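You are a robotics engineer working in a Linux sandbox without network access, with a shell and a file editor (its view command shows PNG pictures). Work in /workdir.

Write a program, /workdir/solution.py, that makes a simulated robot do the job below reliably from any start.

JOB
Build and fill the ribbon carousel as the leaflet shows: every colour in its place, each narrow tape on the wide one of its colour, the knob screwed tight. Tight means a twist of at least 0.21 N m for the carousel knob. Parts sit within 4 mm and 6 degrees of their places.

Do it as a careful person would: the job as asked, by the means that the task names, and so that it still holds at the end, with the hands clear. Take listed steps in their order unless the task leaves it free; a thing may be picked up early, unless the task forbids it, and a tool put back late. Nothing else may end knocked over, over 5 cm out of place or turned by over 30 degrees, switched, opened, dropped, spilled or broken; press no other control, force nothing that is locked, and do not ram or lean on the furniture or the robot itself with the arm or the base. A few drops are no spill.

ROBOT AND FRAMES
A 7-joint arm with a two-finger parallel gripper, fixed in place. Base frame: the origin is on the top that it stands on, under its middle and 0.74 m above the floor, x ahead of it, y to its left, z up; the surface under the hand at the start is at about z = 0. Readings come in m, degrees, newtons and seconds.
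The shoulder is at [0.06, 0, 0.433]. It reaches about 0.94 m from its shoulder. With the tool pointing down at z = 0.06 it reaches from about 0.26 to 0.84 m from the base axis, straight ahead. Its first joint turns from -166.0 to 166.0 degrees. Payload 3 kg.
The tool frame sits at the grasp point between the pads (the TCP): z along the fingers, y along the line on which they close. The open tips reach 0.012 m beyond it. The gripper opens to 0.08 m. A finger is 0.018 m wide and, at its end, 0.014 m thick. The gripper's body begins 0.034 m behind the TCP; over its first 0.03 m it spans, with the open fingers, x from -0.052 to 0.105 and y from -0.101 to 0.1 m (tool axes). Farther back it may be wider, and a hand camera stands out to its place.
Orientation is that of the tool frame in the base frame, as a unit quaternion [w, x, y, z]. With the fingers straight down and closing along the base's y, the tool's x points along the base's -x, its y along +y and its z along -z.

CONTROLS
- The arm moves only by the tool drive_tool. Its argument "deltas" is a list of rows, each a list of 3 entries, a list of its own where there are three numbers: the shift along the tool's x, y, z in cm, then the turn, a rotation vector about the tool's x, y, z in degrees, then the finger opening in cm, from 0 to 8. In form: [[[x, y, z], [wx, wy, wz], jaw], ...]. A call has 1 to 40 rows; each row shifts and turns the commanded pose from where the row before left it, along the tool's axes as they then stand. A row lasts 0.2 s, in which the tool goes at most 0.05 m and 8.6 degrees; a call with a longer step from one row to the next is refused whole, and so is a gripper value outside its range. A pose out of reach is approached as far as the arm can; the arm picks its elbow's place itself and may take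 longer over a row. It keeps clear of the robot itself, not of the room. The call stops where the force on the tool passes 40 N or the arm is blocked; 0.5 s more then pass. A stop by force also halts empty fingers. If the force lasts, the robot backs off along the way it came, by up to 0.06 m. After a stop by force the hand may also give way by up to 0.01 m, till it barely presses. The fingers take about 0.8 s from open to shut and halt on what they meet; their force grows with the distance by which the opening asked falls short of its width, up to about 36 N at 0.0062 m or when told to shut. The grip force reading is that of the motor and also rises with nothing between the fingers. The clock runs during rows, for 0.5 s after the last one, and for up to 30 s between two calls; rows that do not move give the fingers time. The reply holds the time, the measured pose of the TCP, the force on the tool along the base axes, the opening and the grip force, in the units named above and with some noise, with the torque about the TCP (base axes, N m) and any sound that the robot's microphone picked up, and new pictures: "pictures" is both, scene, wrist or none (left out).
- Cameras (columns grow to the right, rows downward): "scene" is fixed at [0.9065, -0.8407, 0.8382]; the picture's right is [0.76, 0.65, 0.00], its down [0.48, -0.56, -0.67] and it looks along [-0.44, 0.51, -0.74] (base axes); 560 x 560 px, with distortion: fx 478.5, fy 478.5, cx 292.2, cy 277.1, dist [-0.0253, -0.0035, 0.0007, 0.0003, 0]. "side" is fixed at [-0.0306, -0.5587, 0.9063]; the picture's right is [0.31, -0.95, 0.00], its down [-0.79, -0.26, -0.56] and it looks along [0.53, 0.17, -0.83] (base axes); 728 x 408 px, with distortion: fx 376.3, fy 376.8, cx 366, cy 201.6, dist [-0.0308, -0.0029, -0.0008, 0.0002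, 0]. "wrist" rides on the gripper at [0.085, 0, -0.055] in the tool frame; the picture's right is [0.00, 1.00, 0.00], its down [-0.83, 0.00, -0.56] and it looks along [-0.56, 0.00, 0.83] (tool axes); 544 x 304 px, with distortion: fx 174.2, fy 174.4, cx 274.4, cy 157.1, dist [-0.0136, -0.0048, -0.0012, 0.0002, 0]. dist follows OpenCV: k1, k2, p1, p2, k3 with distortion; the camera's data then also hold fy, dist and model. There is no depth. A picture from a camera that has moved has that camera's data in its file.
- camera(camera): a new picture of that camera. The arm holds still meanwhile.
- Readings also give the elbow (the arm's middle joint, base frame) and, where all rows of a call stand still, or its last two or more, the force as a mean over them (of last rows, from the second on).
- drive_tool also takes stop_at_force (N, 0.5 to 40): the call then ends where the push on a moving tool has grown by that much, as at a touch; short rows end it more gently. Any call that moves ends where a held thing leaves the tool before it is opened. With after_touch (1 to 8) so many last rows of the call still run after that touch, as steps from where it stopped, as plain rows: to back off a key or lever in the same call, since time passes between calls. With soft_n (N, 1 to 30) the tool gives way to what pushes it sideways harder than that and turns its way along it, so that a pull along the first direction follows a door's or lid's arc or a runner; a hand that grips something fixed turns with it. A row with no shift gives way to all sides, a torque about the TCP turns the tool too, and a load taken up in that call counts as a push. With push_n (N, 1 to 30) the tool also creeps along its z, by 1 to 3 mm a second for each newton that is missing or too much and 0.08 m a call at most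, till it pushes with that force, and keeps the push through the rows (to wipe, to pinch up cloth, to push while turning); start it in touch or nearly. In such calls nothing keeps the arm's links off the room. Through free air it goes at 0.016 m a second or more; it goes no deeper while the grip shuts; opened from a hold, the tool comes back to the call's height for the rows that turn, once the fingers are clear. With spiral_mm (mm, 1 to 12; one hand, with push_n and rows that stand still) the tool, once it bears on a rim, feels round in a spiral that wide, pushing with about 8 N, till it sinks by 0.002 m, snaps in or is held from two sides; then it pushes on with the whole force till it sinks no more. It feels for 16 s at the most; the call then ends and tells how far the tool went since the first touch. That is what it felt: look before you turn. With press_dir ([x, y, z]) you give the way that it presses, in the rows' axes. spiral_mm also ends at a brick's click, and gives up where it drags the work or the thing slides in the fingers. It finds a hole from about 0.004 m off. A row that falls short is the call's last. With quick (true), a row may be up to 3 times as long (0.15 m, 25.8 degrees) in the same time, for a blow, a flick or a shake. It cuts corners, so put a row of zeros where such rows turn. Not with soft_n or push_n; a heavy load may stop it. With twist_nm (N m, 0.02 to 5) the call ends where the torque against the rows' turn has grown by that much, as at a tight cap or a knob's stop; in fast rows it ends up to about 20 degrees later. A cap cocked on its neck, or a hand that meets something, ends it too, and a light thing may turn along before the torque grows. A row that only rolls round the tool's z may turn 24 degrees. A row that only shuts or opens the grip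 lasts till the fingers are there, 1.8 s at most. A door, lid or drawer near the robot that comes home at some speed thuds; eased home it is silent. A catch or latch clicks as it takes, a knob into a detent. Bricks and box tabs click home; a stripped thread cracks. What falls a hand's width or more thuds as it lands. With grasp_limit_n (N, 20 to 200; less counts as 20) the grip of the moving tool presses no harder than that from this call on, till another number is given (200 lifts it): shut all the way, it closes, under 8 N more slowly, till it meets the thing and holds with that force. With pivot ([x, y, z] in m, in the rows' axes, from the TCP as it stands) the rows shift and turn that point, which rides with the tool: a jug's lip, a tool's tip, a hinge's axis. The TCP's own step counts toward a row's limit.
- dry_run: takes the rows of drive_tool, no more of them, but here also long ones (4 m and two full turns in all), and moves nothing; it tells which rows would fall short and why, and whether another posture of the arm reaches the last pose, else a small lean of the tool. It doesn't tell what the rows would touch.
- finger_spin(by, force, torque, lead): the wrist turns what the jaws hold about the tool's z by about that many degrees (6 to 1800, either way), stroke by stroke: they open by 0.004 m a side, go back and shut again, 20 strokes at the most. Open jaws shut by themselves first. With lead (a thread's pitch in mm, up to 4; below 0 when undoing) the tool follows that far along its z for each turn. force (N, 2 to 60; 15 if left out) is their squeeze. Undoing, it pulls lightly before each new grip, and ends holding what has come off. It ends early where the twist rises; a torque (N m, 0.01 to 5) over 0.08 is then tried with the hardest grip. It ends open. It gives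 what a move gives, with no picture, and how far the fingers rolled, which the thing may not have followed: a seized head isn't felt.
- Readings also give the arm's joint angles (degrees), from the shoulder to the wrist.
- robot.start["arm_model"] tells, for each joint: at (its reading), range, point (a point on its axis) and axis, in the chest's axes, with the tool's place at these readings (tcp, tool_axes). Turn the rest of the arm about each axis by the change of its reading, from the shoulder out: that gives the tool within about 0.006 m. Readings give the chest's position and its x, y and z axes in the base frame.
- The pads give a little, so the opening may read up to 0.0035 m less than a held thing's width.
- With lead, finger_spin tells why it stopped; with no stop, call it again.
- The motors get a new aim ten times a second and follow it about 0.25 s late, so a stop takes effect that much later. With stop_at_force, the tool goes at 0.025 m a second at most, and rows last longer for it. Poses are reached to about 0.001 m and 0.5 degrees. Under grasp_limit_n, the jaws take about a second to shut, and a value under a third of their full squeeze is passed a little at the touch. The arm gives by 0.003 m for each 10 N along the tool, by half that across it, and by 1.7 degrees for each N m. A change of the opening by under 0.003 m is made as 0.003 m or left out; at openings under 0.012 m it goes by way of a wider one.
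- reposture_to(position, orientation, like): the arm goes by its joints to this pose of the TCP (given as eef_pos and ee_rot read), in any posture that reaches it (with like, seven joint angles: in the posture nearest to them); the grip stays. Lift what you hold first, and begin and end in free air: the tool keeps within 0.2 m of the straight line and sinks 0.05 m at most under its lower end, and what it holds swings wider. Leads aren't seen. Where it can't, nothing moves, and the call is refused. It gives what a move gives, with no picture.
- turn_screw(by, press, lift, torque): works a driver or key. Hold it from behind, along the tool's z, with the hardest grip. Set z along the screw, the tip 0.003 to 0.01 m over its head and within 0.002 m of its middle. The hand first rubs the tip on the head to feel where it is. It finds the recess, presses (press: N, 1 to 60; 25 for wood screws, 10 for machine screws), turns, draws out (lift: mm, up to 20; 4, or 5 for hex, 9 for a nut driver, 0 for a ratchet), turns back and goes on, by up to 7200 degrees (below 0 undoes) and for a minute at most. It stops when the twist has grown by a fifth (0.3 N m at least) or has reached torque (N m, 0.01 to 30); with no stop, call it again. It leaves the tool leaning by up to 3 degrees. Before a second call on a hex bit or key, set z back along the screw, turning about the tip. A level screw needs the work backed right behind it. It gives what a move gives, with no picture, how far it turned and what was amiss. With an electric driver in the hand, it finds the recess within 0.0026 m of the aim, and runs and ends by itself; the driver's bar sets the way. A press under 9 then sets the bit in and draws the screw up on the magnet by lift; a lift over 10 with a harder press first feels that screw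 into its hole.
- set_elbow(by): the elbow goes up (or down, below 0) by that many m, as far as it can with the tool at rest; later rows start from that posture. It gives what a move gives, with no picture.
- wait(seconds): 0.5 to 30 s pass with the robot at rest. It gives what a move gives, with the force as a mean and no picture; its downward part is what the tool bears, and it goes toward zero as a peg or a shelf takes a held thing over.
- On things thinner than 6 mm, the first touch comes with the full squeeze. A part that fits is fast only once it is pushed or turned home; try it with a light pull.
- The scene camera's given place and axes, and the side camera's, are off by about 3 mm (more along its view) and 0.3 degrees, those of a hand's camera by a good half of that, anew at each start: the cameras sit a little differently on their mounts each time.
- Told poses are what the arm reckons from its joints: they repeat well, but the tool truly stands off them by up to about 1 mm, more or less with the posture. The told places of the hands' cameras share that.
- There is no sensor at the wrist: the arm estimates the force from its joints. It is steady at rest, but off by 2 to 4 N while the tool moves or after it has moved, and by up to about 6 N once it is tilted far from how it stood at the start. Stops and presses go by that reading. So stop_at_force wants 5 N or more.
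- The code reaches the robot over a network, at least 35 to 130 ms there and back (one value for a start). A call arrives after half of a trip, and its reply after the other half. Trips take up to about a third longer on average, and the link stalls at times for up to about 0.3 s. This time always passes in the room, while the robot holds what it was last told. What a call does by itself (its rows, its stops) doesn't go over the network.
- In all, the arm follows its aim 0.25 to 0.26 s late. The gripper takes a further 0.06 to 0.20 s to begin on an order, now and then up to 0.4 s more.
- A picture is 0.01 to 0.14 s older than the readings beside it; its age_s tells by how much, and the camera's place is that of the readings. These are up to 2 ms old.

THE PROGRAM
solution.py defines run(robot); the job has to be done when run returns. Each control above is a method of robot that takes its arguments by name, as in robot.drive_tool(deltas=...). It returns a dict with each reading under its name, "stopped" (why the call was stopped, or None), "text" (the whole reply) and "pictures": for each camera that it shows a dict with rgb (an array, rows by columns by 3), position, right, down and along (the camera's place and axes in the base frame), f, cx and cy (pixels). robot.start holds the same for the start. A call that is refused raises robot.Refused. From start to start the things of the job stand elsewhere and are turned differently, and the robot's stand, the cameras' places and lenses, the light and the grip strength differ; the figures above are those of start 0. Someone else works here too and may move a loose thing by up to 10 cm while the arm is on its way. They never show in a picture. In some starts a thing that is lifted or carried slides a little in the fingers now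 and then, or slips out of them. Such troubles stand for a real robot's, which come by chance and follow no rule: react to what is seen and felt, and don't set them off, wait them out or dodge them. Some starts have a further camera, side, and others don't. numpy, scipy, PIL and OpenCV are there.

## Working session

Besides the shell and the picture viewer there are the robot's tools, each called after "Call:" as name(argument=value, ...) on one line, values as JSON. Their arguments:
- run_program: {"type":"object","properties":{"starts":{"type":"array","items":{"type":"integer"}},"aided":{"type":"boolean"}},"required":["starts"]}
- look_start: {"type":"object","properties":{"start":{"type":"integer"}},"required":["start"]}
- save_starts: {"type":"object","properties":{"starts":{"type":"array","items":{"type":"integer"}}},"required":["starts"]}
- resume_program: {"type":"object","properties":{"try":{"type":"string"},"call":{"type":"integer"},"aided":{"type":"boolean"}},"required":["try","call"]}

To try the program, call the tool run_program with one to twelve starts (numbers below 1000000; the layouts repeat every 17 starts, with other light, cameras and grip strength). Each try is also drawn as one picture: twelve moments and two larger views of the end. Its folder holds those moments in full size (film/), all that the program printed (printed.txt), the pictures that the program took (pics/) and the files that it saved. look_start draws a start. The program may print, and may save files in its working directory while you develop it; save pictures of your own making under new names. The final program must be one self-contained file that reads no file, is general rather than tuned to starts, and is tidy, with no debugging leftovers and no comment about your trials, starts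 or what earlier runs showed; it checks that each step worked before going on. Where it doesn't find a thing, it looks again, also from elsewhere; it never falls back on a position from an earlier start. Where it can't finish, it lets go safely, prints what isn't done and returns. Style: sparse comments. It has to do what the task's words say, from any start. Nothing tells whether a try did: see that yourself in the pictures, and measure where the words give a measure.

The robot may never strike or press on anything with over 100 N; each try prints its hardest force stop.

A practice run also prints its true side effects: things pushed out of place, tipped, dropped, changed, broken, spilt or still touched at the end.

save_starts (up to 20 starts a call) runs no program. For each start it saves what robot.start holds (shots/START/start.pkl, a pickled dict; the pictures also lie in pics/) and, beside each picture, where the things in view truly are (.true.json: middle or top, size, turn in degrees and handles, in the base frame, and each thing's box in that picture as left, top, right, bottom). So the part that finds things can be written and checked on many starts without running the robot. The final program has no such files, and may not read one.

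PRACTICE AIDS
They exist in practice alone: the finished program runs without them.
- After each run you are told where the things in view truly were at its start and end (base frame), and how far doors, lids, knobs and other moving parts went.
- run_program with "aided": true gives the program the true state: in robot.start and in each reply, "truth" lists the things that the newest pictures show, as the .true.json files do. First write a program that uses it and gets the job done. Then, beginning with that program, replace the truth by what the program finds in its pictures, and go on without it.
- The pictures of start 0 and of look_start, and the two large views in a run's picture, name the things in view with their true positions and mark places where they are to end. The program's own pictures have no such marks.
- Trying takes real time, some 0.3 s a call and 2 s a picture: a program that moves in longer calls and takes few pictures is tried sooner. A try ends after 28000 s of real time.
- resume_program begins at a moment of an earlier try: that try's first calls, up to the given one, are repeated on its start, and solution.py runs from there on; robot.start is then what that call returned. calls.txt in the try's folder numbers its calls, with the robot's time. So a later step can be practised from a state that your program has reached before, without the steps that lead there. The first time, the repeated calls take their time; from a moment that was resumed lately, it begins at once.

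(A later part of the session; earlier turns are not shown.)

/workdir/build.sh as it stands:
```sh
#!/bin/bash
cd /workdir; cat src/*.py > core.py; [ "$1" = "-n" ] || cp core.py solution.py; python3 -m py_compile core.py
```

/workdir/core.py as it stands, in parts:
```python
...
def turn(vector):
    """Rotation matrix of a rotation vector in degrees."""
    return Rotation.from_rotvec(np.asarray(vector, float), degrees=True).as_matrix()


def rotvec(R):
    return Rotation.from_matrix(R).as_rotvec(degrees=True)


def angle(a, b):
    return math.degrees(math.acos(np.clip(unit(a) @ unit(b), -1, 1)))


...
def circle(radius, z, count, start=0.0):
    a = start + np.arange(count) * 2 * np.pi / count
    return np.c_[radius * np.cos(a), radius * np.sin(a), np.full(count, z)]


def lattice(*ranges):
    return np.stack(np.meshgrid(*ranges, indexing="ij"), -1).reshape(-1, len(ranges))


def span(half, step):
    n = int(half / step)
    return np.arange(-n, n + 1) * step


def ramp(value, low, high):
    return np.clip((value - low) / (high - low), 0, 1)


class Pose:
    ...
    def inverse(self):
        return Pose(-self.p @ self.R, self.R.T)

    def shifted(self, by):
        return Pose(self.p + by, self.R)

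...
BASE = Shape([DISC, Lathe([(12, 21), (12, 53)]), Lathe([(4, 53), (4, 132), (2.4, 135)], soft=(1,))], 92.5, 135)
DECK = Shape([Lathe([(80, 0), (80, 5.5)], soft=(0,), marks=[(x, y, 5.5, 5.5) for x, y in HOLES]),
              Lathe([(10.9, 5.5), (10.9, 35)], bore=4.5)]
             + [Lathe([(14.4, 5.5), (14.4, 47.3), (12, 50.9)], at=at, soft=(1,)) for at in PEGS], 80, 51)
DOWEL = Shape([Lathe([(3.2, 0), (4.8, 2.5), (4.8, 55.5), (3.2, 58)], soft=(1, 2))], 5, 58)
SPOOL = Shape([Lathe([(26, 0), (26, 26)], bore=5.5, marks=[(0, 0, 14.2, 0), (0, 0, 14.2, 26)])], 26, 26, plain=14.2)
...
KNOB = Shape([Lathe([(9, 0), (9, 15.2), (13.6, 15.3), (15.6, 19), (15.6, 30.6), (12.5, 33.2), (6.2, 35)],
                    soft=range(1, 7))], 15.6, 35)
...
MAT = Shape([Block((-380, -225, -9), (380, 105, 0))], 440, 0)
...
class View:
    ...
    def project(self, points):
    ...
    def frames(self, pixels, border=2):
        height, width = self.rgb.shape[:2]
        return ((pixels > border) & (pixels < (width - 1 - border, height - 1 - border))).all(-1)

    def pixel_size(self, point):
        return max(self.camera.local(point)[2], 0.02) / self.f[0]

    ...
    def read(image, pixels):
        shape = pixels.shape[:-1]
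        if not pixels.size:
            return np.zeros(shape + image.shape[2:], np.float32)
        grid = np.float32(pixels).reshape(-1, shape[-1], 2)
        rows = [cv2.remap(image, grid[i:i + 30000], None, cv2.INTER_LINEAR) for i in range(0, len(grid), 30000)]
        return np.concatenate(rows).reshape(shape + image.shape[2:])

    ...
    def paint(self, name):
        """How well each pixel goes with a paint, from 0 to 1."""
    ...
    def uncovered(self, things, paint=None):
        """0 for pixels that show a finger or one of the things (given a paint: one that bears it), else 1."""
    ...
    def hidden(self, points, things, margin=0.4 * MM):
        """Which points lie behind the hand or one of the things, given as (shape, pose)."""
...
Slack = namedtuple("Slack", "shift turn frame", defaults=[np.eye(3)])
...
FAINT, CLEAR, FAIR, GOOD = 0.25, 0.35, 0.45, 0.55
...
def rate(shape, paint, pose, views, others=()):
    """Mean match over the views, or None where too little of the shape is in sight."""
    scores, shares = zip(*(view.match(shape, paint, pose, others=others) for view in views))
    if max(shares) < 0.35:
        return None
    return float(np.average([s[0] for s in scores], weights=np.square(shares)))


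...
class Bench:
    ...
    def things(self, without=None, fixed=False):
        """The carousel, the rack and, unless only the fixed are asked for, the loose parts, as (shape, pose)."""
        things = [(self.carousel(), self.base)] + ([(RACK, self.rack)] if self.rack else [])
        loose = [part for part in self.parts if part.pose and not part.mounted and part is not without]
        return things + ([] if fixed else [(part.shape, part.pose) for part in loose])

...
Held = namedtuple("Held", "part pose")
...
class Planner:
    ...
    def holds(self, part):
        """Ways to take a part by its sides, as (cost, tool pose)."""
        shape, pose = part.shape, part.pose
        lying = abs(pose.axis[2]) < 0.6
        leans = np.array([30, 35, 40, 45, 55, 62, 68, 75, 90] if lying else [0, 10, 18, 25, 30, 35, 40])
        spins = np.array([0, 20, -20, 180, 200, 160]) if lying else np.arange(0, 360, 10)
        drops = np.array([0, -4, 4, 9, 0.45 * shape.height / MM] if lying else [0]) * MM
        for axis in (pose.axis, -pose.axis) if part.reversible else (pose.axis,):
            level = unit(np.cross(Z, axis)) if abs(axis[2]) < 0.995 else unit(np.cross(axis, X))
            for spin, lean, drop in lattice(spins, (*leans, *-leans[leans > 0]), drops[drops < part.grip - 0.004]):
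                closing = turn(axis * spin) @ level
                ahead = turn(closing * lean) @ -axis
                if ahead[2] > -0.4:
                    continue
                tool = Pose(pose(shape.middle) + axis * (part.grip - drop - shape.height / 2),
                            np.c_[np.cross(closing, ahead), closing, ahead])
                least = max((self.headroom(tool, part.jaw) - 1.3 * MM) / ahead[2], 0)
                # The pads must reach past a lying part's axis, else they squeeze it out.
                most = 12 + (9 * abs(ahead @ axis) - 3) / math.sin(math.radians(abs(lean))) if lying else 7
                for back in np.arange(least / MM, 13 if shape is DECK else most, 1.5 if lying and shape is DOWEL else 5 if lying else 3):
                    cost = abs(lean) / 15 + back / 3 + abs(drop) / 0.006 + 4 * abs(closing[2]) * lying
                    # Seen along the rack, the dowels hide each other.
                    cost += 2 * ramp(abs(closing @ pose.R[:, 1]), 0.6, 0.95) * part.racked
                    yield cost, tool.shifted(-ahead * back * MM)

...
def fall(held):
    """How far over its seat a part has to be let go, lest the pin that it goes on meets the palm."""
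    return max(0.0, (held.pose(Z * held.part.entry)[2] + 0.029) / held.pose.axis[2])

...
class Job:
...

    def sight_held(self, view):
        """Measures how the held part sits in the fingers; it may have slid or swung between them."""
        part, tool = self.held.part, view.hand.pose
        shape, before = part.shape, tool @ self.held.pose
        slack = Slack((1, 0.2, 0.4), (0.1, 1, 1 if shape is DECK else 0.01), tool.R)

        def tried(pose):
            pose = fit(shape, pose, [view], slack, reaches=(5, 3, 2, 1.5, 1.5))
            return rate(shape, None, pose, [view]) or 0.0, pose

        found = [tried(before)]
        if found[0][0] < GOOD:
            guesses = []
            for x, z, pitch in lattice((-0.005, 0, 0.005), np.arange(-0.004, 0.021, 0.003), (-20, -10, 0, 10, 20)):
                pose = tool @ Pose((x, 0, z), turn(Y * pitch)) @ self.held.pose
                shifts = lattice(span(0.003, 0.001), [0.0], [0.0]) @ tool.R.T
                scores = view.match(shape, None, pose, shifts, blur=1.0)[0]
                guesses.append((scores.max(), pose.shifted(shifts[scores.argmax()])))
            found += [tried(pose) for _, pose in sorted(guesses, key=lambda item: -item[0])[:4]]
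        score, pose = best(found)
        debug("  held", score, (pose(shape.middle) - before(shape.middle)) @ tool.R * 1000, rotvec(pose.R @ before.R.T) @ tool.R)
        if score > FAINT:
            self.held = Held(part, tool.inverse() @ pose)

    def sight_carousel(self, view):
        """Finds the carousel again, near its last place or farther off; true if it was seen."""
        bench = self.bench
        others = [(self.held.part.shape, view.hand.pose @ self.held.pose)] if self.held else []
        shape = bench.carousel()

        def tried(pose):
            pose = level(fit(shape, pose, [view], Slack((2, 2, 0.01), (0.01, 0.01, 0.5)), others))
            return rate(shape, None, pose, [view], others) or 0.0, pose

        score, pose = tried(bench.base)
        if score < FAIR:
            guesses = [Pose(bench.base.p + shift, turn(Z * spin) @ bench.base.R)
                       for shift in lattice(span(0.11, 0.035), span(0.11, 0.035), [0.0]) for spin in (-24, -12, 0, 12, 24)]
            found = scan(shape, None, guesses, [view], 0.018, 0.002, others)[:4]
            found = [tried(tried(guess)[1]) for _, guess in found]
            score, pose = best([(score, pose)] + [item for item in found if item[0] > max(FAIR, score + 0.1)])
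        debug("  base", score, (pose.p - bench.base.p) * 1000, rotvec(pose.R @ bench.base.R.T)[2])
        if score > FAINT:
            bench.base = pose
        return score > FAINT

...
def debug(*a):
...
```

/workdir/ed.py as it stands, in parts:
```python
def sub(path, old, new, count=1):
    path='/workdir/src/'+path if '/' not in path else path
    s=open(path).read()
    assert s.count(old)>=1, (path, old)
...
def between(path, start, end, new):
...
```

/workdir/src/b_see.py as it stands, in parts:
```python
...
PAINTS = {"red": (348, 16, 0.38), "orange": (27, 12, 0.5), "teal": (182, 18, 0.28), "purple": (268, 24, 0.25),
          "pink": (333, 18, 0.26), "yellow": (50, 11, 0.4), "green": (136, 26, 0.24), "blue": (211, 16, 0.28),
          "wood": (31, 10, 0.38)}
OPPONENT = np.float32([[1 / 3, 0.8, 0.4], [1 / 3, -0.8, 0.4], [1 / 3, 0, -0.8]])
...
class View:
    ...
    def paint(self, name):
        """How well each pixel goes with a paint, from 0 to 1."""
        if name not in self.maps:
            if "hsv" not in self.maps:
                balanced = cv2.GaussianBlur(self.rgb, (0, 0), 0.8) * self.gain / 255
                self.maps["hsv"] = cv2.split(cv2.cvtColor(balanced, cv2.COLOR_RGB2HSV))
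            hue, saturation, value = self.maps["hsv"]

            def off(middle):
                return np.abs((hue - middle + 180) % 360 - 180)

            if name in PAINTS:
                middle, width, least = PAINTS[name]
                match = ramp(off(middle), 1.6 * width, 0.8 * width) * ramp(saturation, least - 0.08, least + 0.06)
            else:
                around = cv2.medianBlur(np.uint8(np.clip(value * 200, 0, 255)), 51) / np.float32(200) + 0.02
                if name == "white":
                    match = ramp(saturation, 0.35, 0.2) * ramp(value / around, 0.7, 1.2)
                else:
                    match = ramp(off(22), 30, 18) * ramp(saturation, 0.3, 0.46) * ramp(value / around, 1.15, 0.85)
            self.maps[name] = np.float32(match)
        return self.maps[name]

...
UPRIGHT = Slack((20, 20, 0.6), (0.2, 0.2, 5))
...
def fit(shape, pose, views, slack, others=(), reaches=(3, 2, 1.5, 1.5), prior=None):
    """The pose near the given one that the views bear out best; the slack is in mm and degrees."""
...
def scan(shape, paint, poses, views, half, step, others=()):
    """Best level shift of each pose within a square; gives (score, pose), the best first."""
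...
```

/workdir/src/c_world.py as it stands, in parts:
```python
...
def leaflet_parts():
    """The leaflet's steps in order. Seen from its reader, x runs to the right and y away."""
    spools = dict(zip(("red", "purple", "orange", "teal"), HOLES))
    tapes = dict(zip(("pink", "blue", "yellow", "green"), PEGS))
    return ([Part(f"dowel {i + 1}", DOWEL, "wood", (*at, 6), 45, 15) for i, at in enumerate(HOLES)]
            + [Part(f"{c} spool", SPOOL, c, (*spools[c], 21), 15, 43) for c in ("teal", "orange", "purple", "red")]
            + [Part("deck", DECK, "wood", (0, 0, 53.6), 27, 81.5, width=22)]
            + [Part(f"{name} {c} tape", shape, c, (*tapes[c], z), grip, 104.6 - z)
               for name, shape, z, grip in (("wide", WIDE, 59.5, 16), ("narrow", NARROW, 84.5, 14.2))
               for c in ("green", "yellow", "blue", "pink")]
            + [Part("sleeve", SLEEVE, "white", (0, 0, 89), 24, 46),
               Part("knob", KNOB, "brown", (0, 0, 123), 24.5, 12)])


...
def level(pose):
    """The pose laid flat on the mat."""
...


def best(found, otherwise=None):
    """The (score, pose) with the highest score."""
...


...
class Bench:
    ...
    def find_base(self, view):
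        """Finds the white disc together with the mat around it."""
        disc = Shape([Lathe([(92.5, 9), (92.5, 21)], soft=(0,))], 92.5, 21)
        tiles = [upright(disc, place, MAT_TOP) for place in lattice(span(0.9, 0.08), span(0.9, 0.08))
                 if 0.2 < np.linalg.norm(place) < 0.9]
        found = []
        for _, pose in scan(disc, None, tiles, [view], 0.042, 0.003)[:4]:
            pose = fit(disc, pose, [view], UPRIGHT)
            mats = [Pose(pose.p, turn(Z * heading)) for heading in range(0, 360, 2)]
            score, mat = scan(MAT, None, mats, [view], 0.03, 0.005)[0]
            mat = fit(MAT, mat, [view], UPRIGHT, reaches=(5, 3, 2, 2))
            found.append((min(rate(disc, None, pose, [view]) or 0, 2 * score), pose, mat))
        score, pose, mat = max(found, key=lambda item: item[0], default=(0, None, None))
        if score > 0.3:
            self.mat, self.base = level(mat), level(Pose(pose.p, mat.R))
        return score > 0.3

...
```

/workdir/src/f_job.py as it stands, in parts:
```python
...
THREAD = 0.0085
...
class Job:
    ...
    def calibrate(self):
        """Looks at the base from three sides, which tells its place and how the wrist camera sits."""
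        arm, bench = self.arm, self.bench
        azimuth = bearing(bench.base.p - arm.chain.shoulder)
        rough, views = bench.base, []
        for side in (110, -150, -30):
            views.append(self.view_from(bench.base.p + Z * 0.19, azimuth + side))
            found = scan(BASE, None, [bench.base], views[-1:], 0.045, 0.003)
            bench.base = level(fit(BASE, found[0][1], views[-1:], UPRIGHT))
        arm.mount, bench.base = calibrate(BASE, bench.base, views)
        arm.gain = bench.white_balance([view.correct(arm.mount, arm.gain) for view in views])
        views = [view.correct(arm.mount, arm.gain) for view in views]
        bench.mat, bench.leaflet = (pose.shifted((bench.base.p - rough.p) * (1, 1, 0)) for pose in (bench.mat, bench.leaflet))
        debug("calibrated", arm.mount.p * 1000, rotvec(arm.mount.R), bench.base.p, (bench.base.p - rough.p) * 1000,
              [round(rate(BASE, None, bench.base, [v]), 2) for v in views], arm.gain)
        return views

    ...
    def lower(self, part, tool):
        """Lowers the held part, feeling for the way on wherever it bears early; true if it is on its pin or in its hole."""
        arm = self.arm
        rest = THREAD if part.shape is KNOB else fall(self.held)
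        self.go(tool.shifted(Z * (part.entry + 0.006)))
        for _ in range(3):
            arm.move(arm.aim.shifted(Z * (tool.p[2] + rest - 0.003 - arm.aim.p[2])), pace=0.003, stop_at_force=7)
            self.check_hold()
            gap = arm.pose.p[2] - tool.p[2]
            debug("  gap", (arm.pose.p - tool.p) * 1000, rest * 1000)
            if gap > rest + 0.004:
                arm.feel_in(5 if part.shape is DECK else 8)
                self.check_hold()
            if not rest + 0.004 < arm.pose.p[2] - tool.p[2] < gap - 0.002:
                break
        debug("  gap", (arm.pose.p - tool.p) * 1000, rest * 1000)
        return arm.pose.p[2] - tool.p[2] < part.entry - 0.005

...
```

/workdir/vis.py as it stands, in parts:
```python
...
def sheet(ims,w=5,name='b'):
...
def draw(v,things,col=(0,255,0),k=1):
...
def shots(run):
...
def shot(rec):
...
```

View /workdir/view/b.png

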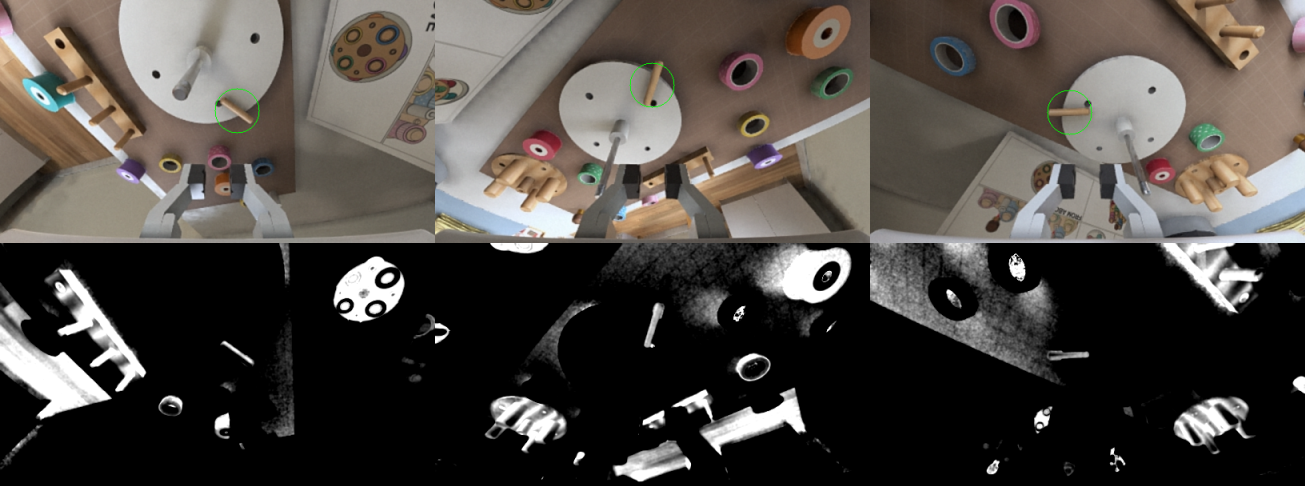

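```bash
cd /workdir && cat > /tmp/a.py <<'E'
from vis import *
import glob
for d in sorted(glob.glob('runs/02[123]*')+glob.glob('runs/019*')+glob.glob('runs/014*')):
    try: r=shots(d[5:])
    except Exception: continue
    if len(r)<3: continue
    vs,_,_,_=shot(r[0]); b=next(shot(x)[1] for x in r if x[1]=='far')
    th=b.things()
    W=[];M=[];T=[]
    for v in vs:
        v.paint('wood'); hsv=np.dstack(v.maps['hsv'])
        pts=np.vstack([p.pose(np.outer(np.arange(.025,.052,.004),Z)) for p in b.parts[:4]])
        u=v.project(pts); k=v.frames(u)&~v.hidden(pts,[])&(v.pixel_size(pts[0])<.002)
        if k.any(): W.append(v.read(hsv,u[k][None])[0])
        pts=b.mat(lattice(span(.36,.02),np.arange(-.21,.09,.02),[0.]))
        u=v.project(pts); k=v.frames(u); k&=v.read(v.uncovered(th),u[None])[0]>.9
        M.append(v.read(hsv,u[k][None])[0])
        pts=b.mat(np.vstack([lattice(span(.4,.02),[-.24,-.255],[-.009]),lattice([-.41,-.44,.41,.44],np.arange(-.21,.09,.02),[-.009])]))
        u=v.project(pts); k=v.frames(u); k&=v.read(v.uncovered(th),u[None])[0]>.9
        if k.any(): T.append(v.read(hsv,u[k][None])[0])
    def f(A):
        A=np.vstack(A); q=np.percentile(A,[10,50,90],axis=0)
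        return 'h%3.0f/%3.0f/%3.0f s%2.0f/%2.0f/%2.0f v%2.0f/%2.0f/%2.0f'%tuple((q*[1,100,100]).T.ravel())
    print(d[5:].ljust(12),'W',f(W) if W else '-','| M',f(M),'| T',f(T))
E
python3 /tmp/a.py
```

```text
014_start14  W h 26/ 29/ 36 s31/49/57 v42/51/100 | M h 21/ 23/ 25 s23/26/29 v38/55/70 | T h 30/ 48/211 s 1/ 4/10 v45/95/102
014_start2   W h 26/ 27/ 30 s24/44/54 v26/48/64 | M h  7/ 21/ 24 s12/25/37 v22/31/48 | T h 26/220/240 s 4/13/18 v40/77/94
014_start5   W h 27/ 29/ 32 s35/45/55 v28/38/54 | M h 19/ 22/ 26 s21/27/35 v21/32/40 | T h 40/214/222 s 4/ 8/13 v32/65/83
014_start7   W h 26/ 29/ 34 s29/48/56 v41/63/81 | M h 22/ 24/ 26 s21/25/37 v37/53/67 | T h 35/200/214 s 2/ 5/17 v59/96/100
019_start0   W h 26/ 28/ 32 s37/51/58 v39/52/74 | M h 21/ 23/ 25 s24/28/30 v35/52/67 | T h 34/203/267 s 0/ 3/ 7 v41/81/99
019_start10  W h 27/ 29/ 31 s36/49/56 v44/53/81 | M h 21/ 23/ 25 s24/28/30 v37/50/61 | T h 28/204/252 s 1/ 3/ 6 v58/80/99
019_start4   W h 27/ 29/ 34 s32/50/59 v42/52/96 | M h 22/ 24/ 26 s23/26/30 v38/52/68 | T h 35/ 94/219 s 1/ 2/13 v42/95/100
019_start9   W h 25/ 30/ 42 s23/46/58 v47/60/104 | M h 22/ 24/ 26 s20/23/34 v44/64/83 | T h 35/ 38/ 75 s 4/10/19 v49/104/105
021_start10  W h 27/ 29/ 31 s36/49/56 v43/52/81 | M h 21/ 23/ 25 s24/28/30 v37/50/61 | T h 30/202/252 s 1/ 3/ 6 v58/80/98
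021_start11  W h 26/ 28/ 38 s27/50/58 v42/51/91 | M h 21/ 24/ 26 s23/26/35 v27/45/69 | T h 38/210/226 s 2/ 5/13 v43/89/101
021_start12  W h 28/ 29/ 33 s33/47/56 v35/49/80 | M h 20/ 23/ 26 s23/28/36 v28/38/51 | T h 38/212/223 s 2/ 8/13 v45/70/96
021_start6   W h 27/ 29/ 32 s35/49/57 v46/61/85 | M h 22/ 24/ 25 s23/27/30 v46/57/63 | T h 26/203/223 s 1/ 3/ 5 v72/91/101
021_start8   W h 27/ 28/ 33 s32/52/61 v34/57/74 | M h 22/ 24/ 26 s21/26/34 v36/49/61 | T h 28/175/231 s 1/ 4/21 v45/84/96
022_start1   W h 27/ 30/ 32 s37/48/57 v31/38/61 | M h 21/ 23/ 26 s24/29/32 v29/40/51 | T h 56/216/226 s 2/ 6/11 v52/72/87
022_start13  W h 28/ 29/ 31 s34/45/53 v30/37/58 | M h 20/ 22/ 24 s22/26/29 v30/38/47 | T h 34/217/228 s 2/ 6/12 v51/69/87
022_start16  W h 27/ 29/ 34 s33/51/62 v27/40/67 | M h 23/ 25/ 27 s24/27/35 v22/37/50 | T h 34/207/224 s 1/ 7/18 v29/65/81
022_start3   W h 27/ 30/ 32 s34/49/57 v38/57/77 | M h 21/ 23/ 25 s21/25/32 v35/50/62 | T h 35/ 92/212 s 1/ 5/16 v48/87/100
023_start18  W h 27/ 29/ 32 s39/48/54 v37/46/67 | M h 22/ 23/ 26 s23/28/32 v34/48/61 | T h 45/209/219 s 2/ 7/16 v65/82/108
023_start19  W h 27/ 29/ 33 s38/51/60 v30/45/76 | M h 22/ 24/ 27 s28/32/40 v20/31/46 | T h 34/ 40/251 s 1/ 5/15 v33/56/71
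023_start30  W h 27/ 29/ 34 s28/50/57 v38/47/90 | M h 20/ 24/ 26 s21/25/34 v28/46/63 | T h 38/214/229 s 1/ 5/14 v46/83/99
023_start32  W h 27/ 29/ 33 s16/40/50 v31/49/65 | M h 11/ 22/304 s 9/21/31 v30/37/47 | T h 39/215/219 s 5/18/24 v51/91/105
023_start33  W h 27/ 29/ 33 s32/51/57 v46/59/81 | M h 24/ 25/ 27 s22/27/31 v46/58/67 | T h 29/180/225 s 1/ 3/ 6 v70/89/98
```

```bash
cd /workdir && for s in 18 32 19; do echo == $s; sed -n '/== knob/,$p' runs/023_start$s/log.txt | grep -E 'gap|spiral' | cut -c1-100 | uniq | sed 's/  */ /g; s/stopped in row 2: //g; s/ 8.5$//' | tr '\n' ';'; echo; done; grep -v '^route' runs/023_start32/log.txt | sed -n '/== deck/,/== wide green/p' | cut -c1-150
```

```text
== 18
 gap [-0.45, -0.16, 11.61]; gap [0.06, -0.06, 12.41]; gap [0.44, -0.41, 12.25]; gap [0.41, 0.2, 12.47]; gap [0.49, -0.62, 12.15]; gap [-0.36, 0.23, 11.44]; gap [0.24, -0.33, 12.17]; gap [0.82, -0.71, 12.24]; gap [0.25, -0.56, 12.25]; gap [0.68, 0.69, 12.15]; gap [0.1, -0.39, 11.78]; gap [-0.57, -0.35, 11.61]; gap [0.24, -0.78, 12.16]; gap [0.52, -0.31, 12.18]; gap [-0.08, 0.01, 11.43]; gap [-0.21, 0.14, 11.74]; gap [0.36, -0.43, 12.1]; gap [0.32, -0.42, 12.19]; gap [0.44, -0.56, 11.24]; gap [-0.78, 0.82, 10.35]; gap [-0.3, -0.3, 12.14]; gap [0.08, 0.05, 12.01]; gap [0.02, 0.42, 12.2]; gap [0.44, -0.03, 12.3]; gap [0.31, -0.3, 12.3]; gap [0.21, -0.23, 12.31]; gap [0.48, -0.47, 12.3]; gap [0.77, -0.1, 12.07]; gap [-0.01, -0.57, 12.07]; gap [0.25, -0.66, 12.15]; gap [0.53, -0.44, 12.21]; gap [0.48, -0.39, 12.25]; gap [-0.3, -0.12, 12.1];
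== 32
 gap [0.27, -0.06, 11.94]; gap [0.49, -0.22, 12.1]; gap [-0.53, 0.28, 11.05]; gap [0.44, 0.26, 12.25]; gap [-0.05, -0.2, 12.6]; spiral it sank and bears again, or is held from two sides; the commanded pose is; gap [-1.25, 1.1, 8.8]; gap [-0.08, -0.34, 12.66]; spiral it sank and bears again, or is held from two sides; the commanded pose is; gap [-0.48, 1.26, 8.76]; gap [0.48, 0.44, 12.45]; gap [0.0, 1.21, 11.28]; gap [0.31, -0.51, 12.26]; gap [0.17, 0.91, 11.6]; gap [0.62, 0.19, 12.22]; gap [0.2, 1.11, 11.45]; gap [0.23, -0.24, 12.22]; gap [0.76, -0.43, 12.32]; gap [-0.23, 1.25, 8.44]; gap [0.32, 1.2, 8.46]; gap [-0.33, -0.33, 12.18]; gap [-0.29, -0.08, 12.38]; gap [-0.02, 1.06, 8.61]; gap [0.04, 1.03, 8.56]; gap [0.21, 0.08, 12.21]; gap [0.53, -0.19, 12.21]; gap [0.17, -0.61, 12.49]; gap [0.66, 0.03, 12.13]; gap [0.52, -0.25, 12.28]; gap [0.2, 0.04, 12.16]; gap [0.43, 0.02, 12.43]; gap [0.27, 0.1, 12.11]; gap [0.29, 0.45, 12.11]; gap [0.41, -0.16, 12.22]; gap [0.29, -0.62, 12.09]; gap [0.86, 0.12, 12.48]; gap [0.73, 0.07, 12.23]; gap [0.83, 0.31, 11.91]; gap [0.72, 0.19, 12.24]; gap [0.8, 0.47, 12.28];
== 19
 gap [0.38, -0.7, 8.53]; gap [0.89, -1.15, 8.22]; gap [0.81, -0.78, 8.34]; gap [-0.17, -0.9, 8.61]; gap [-0.01, -0.05, 8.17]; gap [0.1, -0.1, 11.82]; gap [-0.31, -0.25, 8.0]; gap [-0.0, 0.18, 10.91]; gap [-0.1, 0.15, 10.53]; gap [0.01, -0.13, 11.96]; gap [-0.05, -0.08, 11.95]; gap [0.23, 0.52, 11.62]; gap [0.6, -0.06, 12.05]; gap [0.17, -0.44, 6.72];
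== deck call 146 t 250.8
 grasp deck 1.703 [-0.13, 0.11, -0.98] 139.985
  spot deck 0.538 [0.3625, -0.3461, 0.418] [0.2987, -0.0586, 0.0098] 0.108
 grasp deck 1.619 [-0.13, 0.11, -0.98] 139.995
  spot deck 0.511 [0.0, -0.29, -0.2] [0.2987, -0.0588, 0.0096] 0.109
  force 33.3
  closed 0.022 0.022 [-4.7, -0.0, 26.55]
 berth 0.17 140.008
TROUBLE the deck left the fingers [0.3593, -0.0515, 0.1362] 0.0
== deck call 158 t 267.8
stock deck [0.54] 0.544
 grasp deck 0.812 [-0.0, 0.0, -1.0] -40.0
  spot deck 0.603 [0.8088, -0.4337, 0.4352] [0.3433, -0.0551, 0.0096] 0.215
 grasp deck 0.797 [-0.0, 0.0, -1.0] -40.0
  spot deck 0.549 [0.2389, -0.1729, 0.1752] [0.3435, -0.0553, 0.0098] 0.276
  force 34.2
  closed 0.022 0.022 [-0.23, 0.0, 26.85]
 berth 0.095 -36.685
  held 0.686 [0.216, -0.1694, 0.0364] [0.0, 0.39, 0.18]
  gap [0.6, -0.13, 58.32] 25.615
  spiral stopped in row 2: it sank and bears again, or is held from two sides; the commanded pose is now the measured one
  gap [1.3, 0.47, 20.12] 25.615
  base 0.159 [-0.06, 0.01, 0.0] -0.636
  after 0.586 [0.71, 0.22, 1.2] 0.202
== wide green tape call 180 t 315.1
```

```bash
cd /workdir && cat ed.py t8.py && python3 - <<'E'
from ed import *
sub('f_job.py','''        rest = THREAD if part.shape is KNOB else fall(self.held)
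''','''        rest, play = (THREAD, 0.002) if part.shape is KNOB else (fall(self.held), 0.004)
''')
sub('f_job.py','if gap > rest + 0.004:','if gap > rest + play:')
sub('f_job.py','if not rest + 0.004 < arm.pose.p[2] - tool.p[2] < gap - 0.002:','if not rest + play < arm.pose.p[2] - tool.p[2] < gap - 0.002:')
sub('f_job.py','return arm.pose.p[2] - tool.p[2] < part.entry - 0.005','return arm.pose.p[2] - tool.p[2] < max(part.entry - 0.005, rest + 0.005)')
sub('c_world.py','score, mat = scan(MAT, None, mats, [view], 0.03, 0.005)[0]','score, mat = best(scan(MAT, None, mats, [view], 0.03, 0.005), mats[0])')
sub('f_job.py','''            found = scan(BASE, None, [bench.base], views[-1:], 0.045, 0.003)
            bench.base = level(fit(BASE, found[0][1], views[-1:], UPRIGHT))''','''            _, pose = best(scan(BASE, None, [bench.base], views[-1:], 0.045, 0.003), bench.base)
            bench.base = level(fit(BASE, pose, views[-1:], UPRIGHT))''')
sub('c_world.py','(*at, 6), 45, 15)','(*at, 6), 38, 15)')
sub('b_see.py','''"blue": (211, 16, 0.28),
          "wood": (31, 10, 0.38)}''','''"blue": (211, 16, 0.28)}''')
between('b_see.py','''            if name in PAINTS:''','''            self.maps[name] = np.float32(match)''','''            def around(image):
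                return cv2.medianBlur(np.uint8(np.clip(image * 200, 0, 255)), 51) / np.float32(200)

            if name in PAINTS:
                middle, width, least = PAINTS[name]
                match = ramp(off(middle), 1.6 * width, 0.8 * width) * ramp(saturation, least - 0.08, least + 0.06)
            elif name == "wood":
                # The mat has nearly the same hue, but less yellow in it.
                yellow = saturation * ramp(hue, 0, 60) * (hue < 60)
                more = yellow - np.minimum(around(yellow), 0.15)
                match = ramp(off(31), 16, 8) * ramp(yellow, 0.13, 0.2) * ramp(more, 0.025, 0.065)
            elif name == "white":
                match = ramp(saturation, 0.35, 0.2) * ramp(value / (around(value) + 0.02), 0.7, 1.2)
            else:
                match = ramp(off(22), 30, 18) * ramp(saturation, 0.3, 0.46) * ramp(value / (around(value) + 0.02), 1.15, 0.85)
''')
E
grep -n "self.maps\[name\] = np.float32" src/b_see.py; ./build.sh -n && python3 /tmp/a.py >/dev/null 2>&1; cat > /tmp/a.py <<'E'
from vis import *
ims=[]
for run,i,k in (('023_start30',7,1),('023_start30',7,2),('023_start19',0,4),('023_start32',0,4)):
    vs,b,h,p=shot(shots(run)[i]); v=vs[k]
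    ims.append(np.vstack([draw(v,[]),np.uint8(np.dstack([v.paint('wood')*255]*3))]))
ims=[cv2.resize(i,None,fx=.62,fy=.62,interpolation=cv2.INTER_AREA) for i in ims]
sheet(ims,4)
E
python3 /tmp/a.py
```

```text
def sub(path, old, new, count=1):
    path='/workdir/src/'+path if '/' not in path else path
    s=open(path).read()
    assert s.count(old)>=1, (path, old)
    open(path,'w').write(s.replace(old,new,count))
def between(path, start, end, new):
    path='/workdir/src/'+path if '/' not in path else path
    s=open(path).read(); i=s.index(start); j=s.index(end,i) if end else len(s)
    open(path,'w').write(s[:i]+new+s[j:])
from vis import *
import core,mark,time,sys
core.debug=lambda *a: None
class FA: pass
def setup(run,tag,k=0):
    m=mark.marks(run); s=[x for x in m if x['tag']==tag][k]; b,_=unstate(s['state'])
    a=FA(); a.chain=Chain(m[0]['start']); a.pose=a.aim=Pose(*s['aim']); a.joints=a.chain.solve(a.pose); a.jaw=a.opening=s['jaw']
    return b,a,Planner(b,a),next(p for p in b.parts if p.name==tag)
if __name__=='__main__':
  for run,tag in (('019_start0','sleeve'),('019_start10','wide green tape')):
    b,a,pl,p=setup(run,tag)
    for i in range(3):
        t=time.time(); plan=pl.grasp(p)
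        if not plan: print('none'); break
        h=in_hand(p,plan.tool); m=pl.berth(h,b.seat(p),p.entry); pk=pl.parking(h)
        print(tag,round(plan.cost,1),plan.tool.axis.round(2),round(bearing(plan.tool.R[:,0])),plan.joints.round(),round(pl.arm_room(plan.joints),3),'held',(h.pose.p*1000).round(),'mount',m and round(m.cost,1),'park',pk and round(pk.cost,1),round(time.time()-t,1))
        pl.shunned.append(plan.ready)
100:            self.maps[name] = np.float32(match)
```

View /workdir/view/b.png

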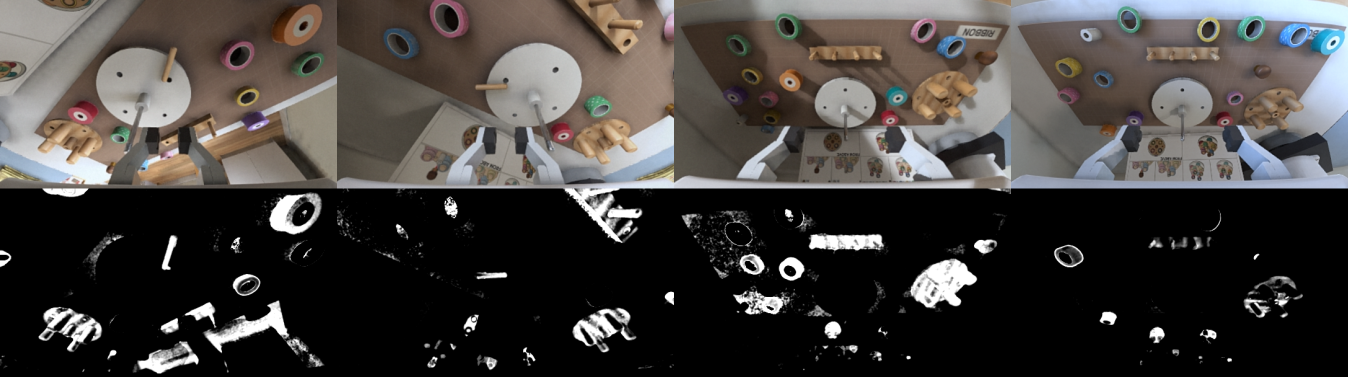

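```bash
cd /workdir && cat > /tmp/a.py <<'E'
from vis import *
for run in ('023_start32','023_start30','023_start19','014_start2','019_start9','021_start12'):
    r=shots(run); vs,_,_,_=shot(r[0]); b=next(shot(x)[1] for x in r if x[1]=='far')
    print(run,vs[0].gain.round(2))
    th=b.things()
    out=[]
    for v in vs[:6]+[shot(x)[0][0] for x in r[1:10:3]]:
        def c(pts,free=False):
            u=v.project(pts); k=v.frames(u)
            if free: k&=v.read(v.uncovered(th),u[None])[0]>.9
            if k.sum()<4: return '   -      '
            m=np.median(v.read(v.rgb,u[k][None])[0],axis=0); return '%3.0f %.2f/%.2f'%(m[1],m[0]/m[1],m[2]/m[1])
        base=b.base(np.vstack([circle(q, 0.021, 16, 0.2) for q in (0.045, 0.08)]))
        out.append('B '+c(base)+' M '+c(b.mat(lattice(span(.36,.02),np.arange(-.21,.09,.02),[0.])),True)+' all %.2f/%.2f'%tuple((v.rgb.mean((0,1))/v.rgb[...,1].mean())[[0,2]]))
    for i in range(0,9,3): print('   ',' | '.join(out[i:i+3]))
E
python3 /tmp/a.py
```

```text
023_start32 [0.95 0.99 1.05]
    B 153 1.05/0.92 M  83 1.22/0.88 all 1.09/0.93 | B 152 1.06/0.92 M  76 1.26/0.82 all 1.08/0.93 | B 131 1.05/0.91 M  76 1.19/0.89 all 1.06/0.96
    B 114 1.05/0.92 M  82 1.19/0.88 all 0.99/1.01 | B 145 1.05/0.91 M  82 1.21/0.88 all 1.03/0.98 | B 156 1.05/0.93 M  82 1.24/0.85 all 1.06/0.94
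    B 107 1.08/0.91 M  68 1.19/0.89 all 1.03/0.99 | B 124 1.07/0.90 M  79 1.19/0.90 all 1.10/0.92 | B 129 1.06/0.90 M  70 1.19/0.87 all 1.12/0.92
023_start30 [0.99 1.   1.  ]
    B 172 1.02/0.97 M  97 1.19/0.88 all 1.10/0.91 | B 181 1.01/0.99 M  89 1.17/0.89 all 1.07/0.92 | B 164 1.01/0.97 M 105 1.18/0.87 all 1.06/0.94
    B 143 1.01/0.97 M  95 1.18/0.91 all 1.03/0.98 | B 184 1.01/0.97 M 109 1.18/0.89 all 1.06/0.95 | B 176 1.02/0.96 M  99 1.21/0.87 all 1.06/0.93
    B 183 1.00/0.97 M 115 1.17/0.88 all 1.10/0.90 | B 179 1.01/0.96 M 127 1.17/0.87 all 1.09/0.92 | B 183 1.02/0.98 M  94 1.17/0.90 all 1.08/0.91
023_start19 [1.   1.01 0.97]
    B 169 1.02/1.02 M  55 1.31/0.85 all 1.13/0.94 | B 158 1.02/1.02 M  46 1.31/0.85 all 1.11/0.94 | B 163 1.02/1.02 M  73 1.22/0.89 all 1.08/0.97
    B 150 1.02/1.02 M  76 1.21/0.90 all 1.06/1.00 | B 166 1.02/1.02 M  70 1.22/0.88 all 1.09/0.97 | B 165 1.02/1.02 M  57 1.23/0.86 all 1.09/0.95
    B 137 1.05/0.98 M  74 1.21/0.90 all 1.13/0.93 | B 150 1.02/1.02 M  70 1.23/0.87 all 1.12/0.94 | B 146 1.03/1.01 M  52 1.31/0.89 all 1.13/0.95
014_start2 [0.97 0.99 1.04]
    B 115 1.04/0.92 M  56 1.22/0.86 all 1.13/0.90 | B 126 1.03/0.93 M  59 1.24/0.81 all 1.10/0.91 | B 125 1.03/0.93 M  76 1.21/0.90 all 1.09/0.93
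    B 107 1.05/0.93 M  78 1.21/0.88 all 1.04/0.99 | B 118 1.03/0.92 M  64 1.23/0.85 all 1.07/0.96 | B 134 1.03/0.93 M  68 1.23/0.84 all 1.08/0.93
    B 137 1.04/0.92 M  77 1.20/0.88 all 1.10/0.92 | B 125 1.04/0.94 M  82 1.18/0.89 all 1.13/0.90 | B 114 1.05/0.93 M  57 1.25/0.82 all 1.13/0.91
019_start9 [1.05 1.01 0.94]
    B 234 0.97/1.05 M 141 1.11/0.97 all 1.07/0.97 | B 254 1.00/1.00 M 133 1.15/0.97 all 1.05/0.97 | B 214 0.96/1.06 M 149 1.11/0.97 all 1.03/1.00
    B 192 0.96/1.07 M 132 1.13/0.96 all 1.01/1.02 | B 225 0.96/1.06 M 145 1.13/0.96 all 1.04/0.99 | B 206 0.98/1.04 M 133 1.13/0.95 all 1.05/0.98
    B 175 0.97/1.05 M 112 1.13/0.96 all 1.07/0.97 | B 225 0.97/1.05 M 165 1.09/0.97 all 1.07/0.98 | B 229 0.97/1.06 M 123 1.15/0.96 all 1.05/0.98
021_start12 [0.94 1.01 1.05]
    B 173 1.08/0.94 M  74 1.31/0.84 all 1.16/0.90 | B 171 1.09/0.94 M  70 1.31/0.83 all 1.15/0.90 | B 164 1.09/0.94 M  89 1.28/0.83 all 1.15/0.92
    B 143 1.09/0.94 M  88 1.29/0.84 all 1.09/0.96 | B 176 1.09/0.94 M  86 1.30/0.84 all 1.13/0.93 | B 178 1.09/0.94 M  75 1.31/0.83 all 1.15/0.91
    B 161 1.08/0.95 M  84 1.31/0.86 all 1.20/0.88 | B 178 1.09/0.94 M 102 1.30/0.87 all 1.18/0.90 | B 153 1.08/0.95 M  78 1.31/0.84 all 1.19/0.88
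```

```bash
cd /workdir && cat > /tmp/a.py <<'E'
from vis import *
import glob
def around(image): return cv2.medianBlur(np.uint8(np.clip(image * 200, 0, 255)), 51) / np.float32(200)
def variants(v):
    v.paint('wood'); hue,s,val=v.maps['hsv']; off=np.abs((hue-31+180)%360-180)
    y=s*ramp(hue,0,60)*(hue<60); a=around(y)
    old=ramp(off,16,8)*ramp(s,.3,.44)
    m=np.clip(np.percentile(y[(off<20)&(s>.12)],35),.06,.13)
    rel=ramp(off,16,8)*ramp(y-m,.035,.085)*ramp(y-np.minimum(a,m+.05),.02,.06)
    return [old,v.paint('wood'),rel]
rows=[]
for d in sorted(glob.glob('runs/02[123]*')+glob.glob('runs/019*')+glob.glob('runs/014*')):
    try: r=shots(d[5:])
    except Exception: continue
    if len(r)<3: continue
    vs,_,_,_=shot(r[0]); b=next(shot(x)[1] for x in r if x[1]=='far')
    th=b.things(); W=[];M=[];D=[]
    for v in vs[:6]+[shot(x)[0][0] for x in r[1:3]]:
        P=np.dstack(variants(v)).astype(np.float32)
        pts=np.vstack([p.pose(np.outer(np.arange(.025,.052,.004),Z)) for p in b.parts[:4]])
        u=v.project(pts); k=v.frames(u)&~v.hidden(pts,[])&(v.pixel_size(pts[0])<.002)
        if k.any(): W.append(v.read(P,u[k][None])[0])
        pts=b.parts[8].pose(np.vstack([circle(q,.0055,24) for q in (.03,.072)]))
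        u=v.project(pts); k=v.frames(u)&~v.hidden(pts,[])
        if k.any(): D.append(v.read(P,u[k][None])[0])
        pts=b.mat(lattice(span(.36,.01),np.arange(-.18,.09,.01),[0.]))
        u=v.project(pts); k=v.frames(u); k&=v.read(v.uncovered(th),u[None])[0]>.9
        M.append(v.read(P,u[k][None])[0])
    row=np.r_[np.vstack(W).mean(0),np.vstack(D).mean(0),np.vstack(M).mean(0)]; rows.append(row)
    print(d[5:].ljust(12),row[:3].round(2),row[3:6].round(2),row[6:].round(3))
print(np.mean(rows,0).round(3))
E
python3 /tmp/a.py
```

```text
014_start14  [0.85 0.94 0.96] [0.8  0.79 0.86] [0.009 0.002 0.003]
014_start2   [0.71 0.75 0.86] [0.64 0.33 0.71] [0.116 0.009 0.036]
014_start5   [0.88 0.94 0.98] [0.83 0.66 0.81] [0.083 0.017 0.036]
014_start7   [0.82 0.9  0.91] [0.66 0.61 0.67] [0.125 0.017 0.024]
019_start0   [0.89 0.97 0.97] [0.85 0.84 0.87] [0.022 0.002 0.002]
019_start10  [0.88 0.93 0.94] [0.83 0.84 0.87] [0.024 0.009 0.009]
019_start4   [0.86 0.93 0.94] [0.79 0.84 0.86] [0.03  0.009 0.009]
019_start9   [0.72 0.82 0.87] [0.72 0.74 0.81] [0.081 0.011 0.014]
021_start10  [0.87 0.93 0.93] [0.83 0.84 0.86] [0.026 0.009 0.009]
021_start11  [0.79 0.85 0.87] [0.7  0.7  0.74] [0.072 0.013 0.015]
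021_start12  [0.87 0.92 0.95] [0.86 0.84 0.92] [0.118 0.022 0.034]
021_start6   [0.9  0.95 0.97] [0.83 0.82 0.84] [0.018 0.002 0.001]
021_start8   [0.83 0.9  0.9 ] [0.7  0.66 0.68] [0.069 0.011 0.013]
022_start1   [0.84 0.88 0.89] [0.77 0.73 0.74] [0.051 0.024 0.025]
022_start13  [0.8  0.88 0.94] [0.75 0.57 0.77] [0.035 0.019 0.031]
022_start16  [0.88 0.94 0.94] [0.85 0.88 0.8 ] [0.098 0.023 0.019]
022_start3   [0.87 0.94 0.95] [0.78 0.72 0.77] [0.038 0.006 0.007]
023_start18  [0.92 0.98 0.99] [0.77 0.78 0.8 ] [0.056 0.019 0.021]
023_start19  [0.93 0.97 0.98] [0.9  0.9  0.81] [0.308 0.061 0.054]
023_start30  [0.84 0.91 0.92] [0.74 0.69 0.76] [0.068 0.016 0.023]
023_start32  [0.51 0.57 0.64] [0.43 0.31 0.57] [0.02  0.002 0.007]
023_start33  [0.74 0.78 0.79] [0.81 0.8  0.74] [0.03  0.009 0.007]
[0.827 0.889 0.914 0.765 0.723 0.784 0.068 0.014 0.018]
```

```bash
cd /workdir && python3 - <<'E'
from ed import *
between('b_see.py','''                yellow = saturation * ramp''','''            elif name == "white":''','''                yellow = saturation * ramp(hue, 0, 60) * (hue < 60)
                mat = np.clip(np.percentile(np.append(yellow[(off(31) < 20) & (saturation > 0.12)], 0.1), 35), 0.06, 0.13)
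                match = (ramp(off(31), 16, 8) * ramp(yellow - mat, 0.035, 0.085)
                         * ramp(yellow - np.minimum(around(yellow), mat + 0.05), 0.02, 0.06))
''')
between('f_job.py','    def sight_held(self, view):','    def sight_carousel','''    def sight_held(self, view):
        """Measures how the held part sits in the fingers; it may have slid down or, more rarely, swung."""
        part, tool = self.held.part, view.hand.pose
        shape, before = part.shape, tool @ self.held.pose
        paint = part.paint if shape is DOWEL else None
        slack = Slack((1, 0.2, 0.4), (0.1, 1, 1 if shape is DECK else 0.01), tool.R)
        shifts = np.outer(span(0.003, 0.001), tool.R[:, 0])
        guesses = []
        for slide, pitch in lattice(np.arange(0, 0.025, 0.002), (0, -10, 10, -20, 20)):
            pose = (tool @ Pose(R=turn(Y * pitch)) @ self.held.pose).shifted(-Z * slide)
            doubt = 0.03 * (slide > 0) + abs(pitch) * (0.012 if shape is DOWEL else 0.005)
            scores = view.match(shape, paint, pose, shifts, blur=1.0)[0] - 15 * np.linalg.norm(shifts, axis=1)
            guesses.append((scores.max() - doubt, doubt, pose.shifted(shifts[scores.argmax()])))
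        found = []
        for _, doubt, pose in [(0, 0, before)] + sorted(guesses, key=lambda item: -item[0])[:3]:
            pose = fit(shape, pose, [view], slack, reaches=(3, 2, 1.5, 1.5))
            found.append(((rate(shape, paint, pose, [view]) or 0.0) - doubt, pose))
        score, pose = best(found)
        debug("  held", score, (pose(shape.middle) - before(shape.middle)) @ tool.R * 1000, rotvec(pose.R @ before.R.T) @ tool.R)
        if score > FAINT:
            self.held = Held(part, tool.inverse() @ pose)

''')
sub('e_plan.py','else [0, 10, 18, 25, 30, 35, 40])','else [0, 10, 18, 25, 30, 35, 40, 46, 52])')
E
./build.sh -n; cat > t12.py <<'E'
# replay in-hand measurements, as recorded and with a pretended slide
from vis import *
import core,sys,time,glob,collections
core.debug=lambda *a: None
class J: pass
rng=np.random.default_rng(0); stats=collections.defaultdict(list); t=time.time(); n=0
for run in sys.argv[1:]:
    seen=set()
    for i,rec in enumerate(shots(run)):
        if rec[1]!='over' or rec[0] in seen: continue
        seen.add(rec[0]); vs,b,h,p=shot(rec); v=vs[0]; j=J(); j.held=h
        Job.sight_held(j,v); ref=j.held; n+=2
        d=(ref.pose(p.shape.middle)-h.pose(p.shape.middle))*1000; a=angle(ref.pose.axis,h.pose.axis)
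        if np.abs(d).max()>2 or a>3: print(run,i,p.name,'changed',d.round(1),round(a,1))
        s=rng.uniform(.003,.016); j.held=Held(p,ref.pose.shifted(v.hand.pose.R.T@Z*s))
        Job.sight_held(j,v); e=(j.held.pose.p-ref.pose.p)*1000
        stats[p.name.split()[0 if p.shape is not SPOOL else 1]].append(np.abs(e))
        if abs(e[0])>1.2 or abs(e[2])>2.5: print(run,i,p.name,'slide',round(s*1000),'err',e.round(1),round(angle(j.held.pose.axis,ref.pose.axis),1))
for k,e in stats.items(): print(k,len(e),np.mean(e,0).round(2),np.max(e,0).round(1))
print((time.time()-t)/n)
E
python3 t12.py 023_start30 023_start32 023_start19 021_start8 021_start12 019_start9
```

```text
023_start30 3 dowel 1 changed [ 0.7  0.2 20.1] 0.0
023_start30 15 dowel 3 slide 4 err [-1.8 -0.   1.9] 1.4
023_start19 3 dowel 1 slide 11 err [-2.   0.1  2.1] 1.8
023_start19 7 dowel 2 slide 11 err [-2.2  0.   2.4] 1.8
023_start19 11 dowel 3 slide 8 err [-1.3  0.   1.6] 1.4
023_start19 15 dowel 4 slide 16 err [-3.   0.   4.1] 1.1
023_start19 69 narrow pink tape slide 8 err [-2.1  0.1  1.5] 1.3
023_start19 73 sleeve slide 10 err [-1.3 -0.   0.8] 0.1
023_start19 77 knob slide 7 err [-2.5 -0.1  1.9] 0.0
021_start8 7 dowel 2 slide 7 err [-2.  -0.   2.2] 1.7
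021_start8 11 dowel 3 slide 8 err [-3.2 -0.   4. ] 0.9
021_start8 23 orange spool slide 11 err [-1.3  0.   0.8] 0.6
021_start8 51 wide pink tape changed [-0.6  0.3 -0.6] 8.7
021_start8 60 narrow yellow tape slide 9 err [ 1.7  0.1 -1.6] 0.3
021_start8 91 knob slide 8 err [-1.4  0.1  1.7] 0.5
021_start12 3 dowel 1 slide 6 err [-1.5  0.   1.8] 1.7
021_start12 23 orange spool slide 6 err [-1.2  0.1  0.6] 0.5
021_start12 59 narrow yellow tape slide 9 err [ 1.3  0.1 -1.2] 0.1
019_start9 11 dowel 3 slide 10 err [-1.7  0.1  1.7] 1.3
019_start9 71 sleeve slide 16 err [-2.4  0.2  1.3] 0.1
019_start9 75 knob slide 15 err [-1.2  0.2  0.9] 0.1
dowel 24 [1.14 0.05 1.37] [3.2 0.1 4.1]
spool 20 [0.82 0.05 0.49] [1.3 0.1 0.8]
deck 5 [0.02 0.04 0.03] [0.  0.1 0.1]
wide 20 [0.52 0.06 0.33] [1.1 0.2 0.7]
narrow 20 [0.66 0.09 0.51] [2.1 0.2 1.6]
sleeve 5 [0.98 0.06 0.66] [2.4 0.2 1.3]
knob 5 [1.15 0.1  1.  ] [2.5 0.2 1.9]
0.19422841794563062
```

```bash
cd /workdir && python3 - <<'E'
from ed import *
between('f_job.py','''        slack = Slack((1, 0.2, 0.4), (0.1''','''        score, pose = best(found)
        debug("  held"''','''        guesses = []
        for slide, pitch in lattice(np.arange(0, 0.025, 0.0015), (0, -10, 10, -20, 20)):
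            pose = (tool @ Pose(R=turn(Y * pitch)) @ self.held.pose).shifted(-Z * slide)
            doubt = 0.03 * (slide > 0) + slide + abs(pitch) * (0.012 if shape is DOWEL else 0.005)
            guesses.append((view.match(shape, paint, pose, blur=1.0)[0][0] - doubt, doubt, pose))
        found = []
        for _, doubt, pose in [(0, 0, before)] + sorted(guesses, key=lambda item: -item[0])[:3]:
            slack = Slack((0.3, 0.2, 3) if doubt else (1, 0.2, 0.4), (0.1, 0.5, 1 if shape is DECK else 0.01), tool.R)
            pose = fit(shape, pose, [view], slack, reaches=(4, 3, 2, 1.5, 1.5))
            found.append(((rate(shape, paint, pose, [view]) or 0.0) - doubt, pose))
''')
E
./build.sh -n; python3 t12.py 023_start30 023_start32 023_start19 021_start8 021_start12 019_start9
```

```text
023_start30 3 dowel 1 changed [ 0.1  0.2 14.2] 0.3
023_start30 19 dowel 4 slide 3 err [ 2.1  0.1 -2.8] 0.2
021_start8 51 wide pink tape changed [-1.1  0.2 -0.4] 9.2
dowel 24 [0.18 0.07 0.18] [2.1 0.1 2.8]
spool 20 [0.07 0.07 0.05] [0.5 0.1 0.4]
deck 5 [0.01 0.04 0.02] [0.  0.1 0. ]
wide 20 [0.05 0.07 0.04] [0.2 0.1 0.1]
narrow 20 [0.1  0.08 0.08] [0.4 0.2 0.4]
sleeve 5 [0.12 0.1  0.09] [0.2 0.1 0.2]
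knob 5 [0.08 0.1  0.06] [0.2 0.1 0.1]
0.23530065170442216
```

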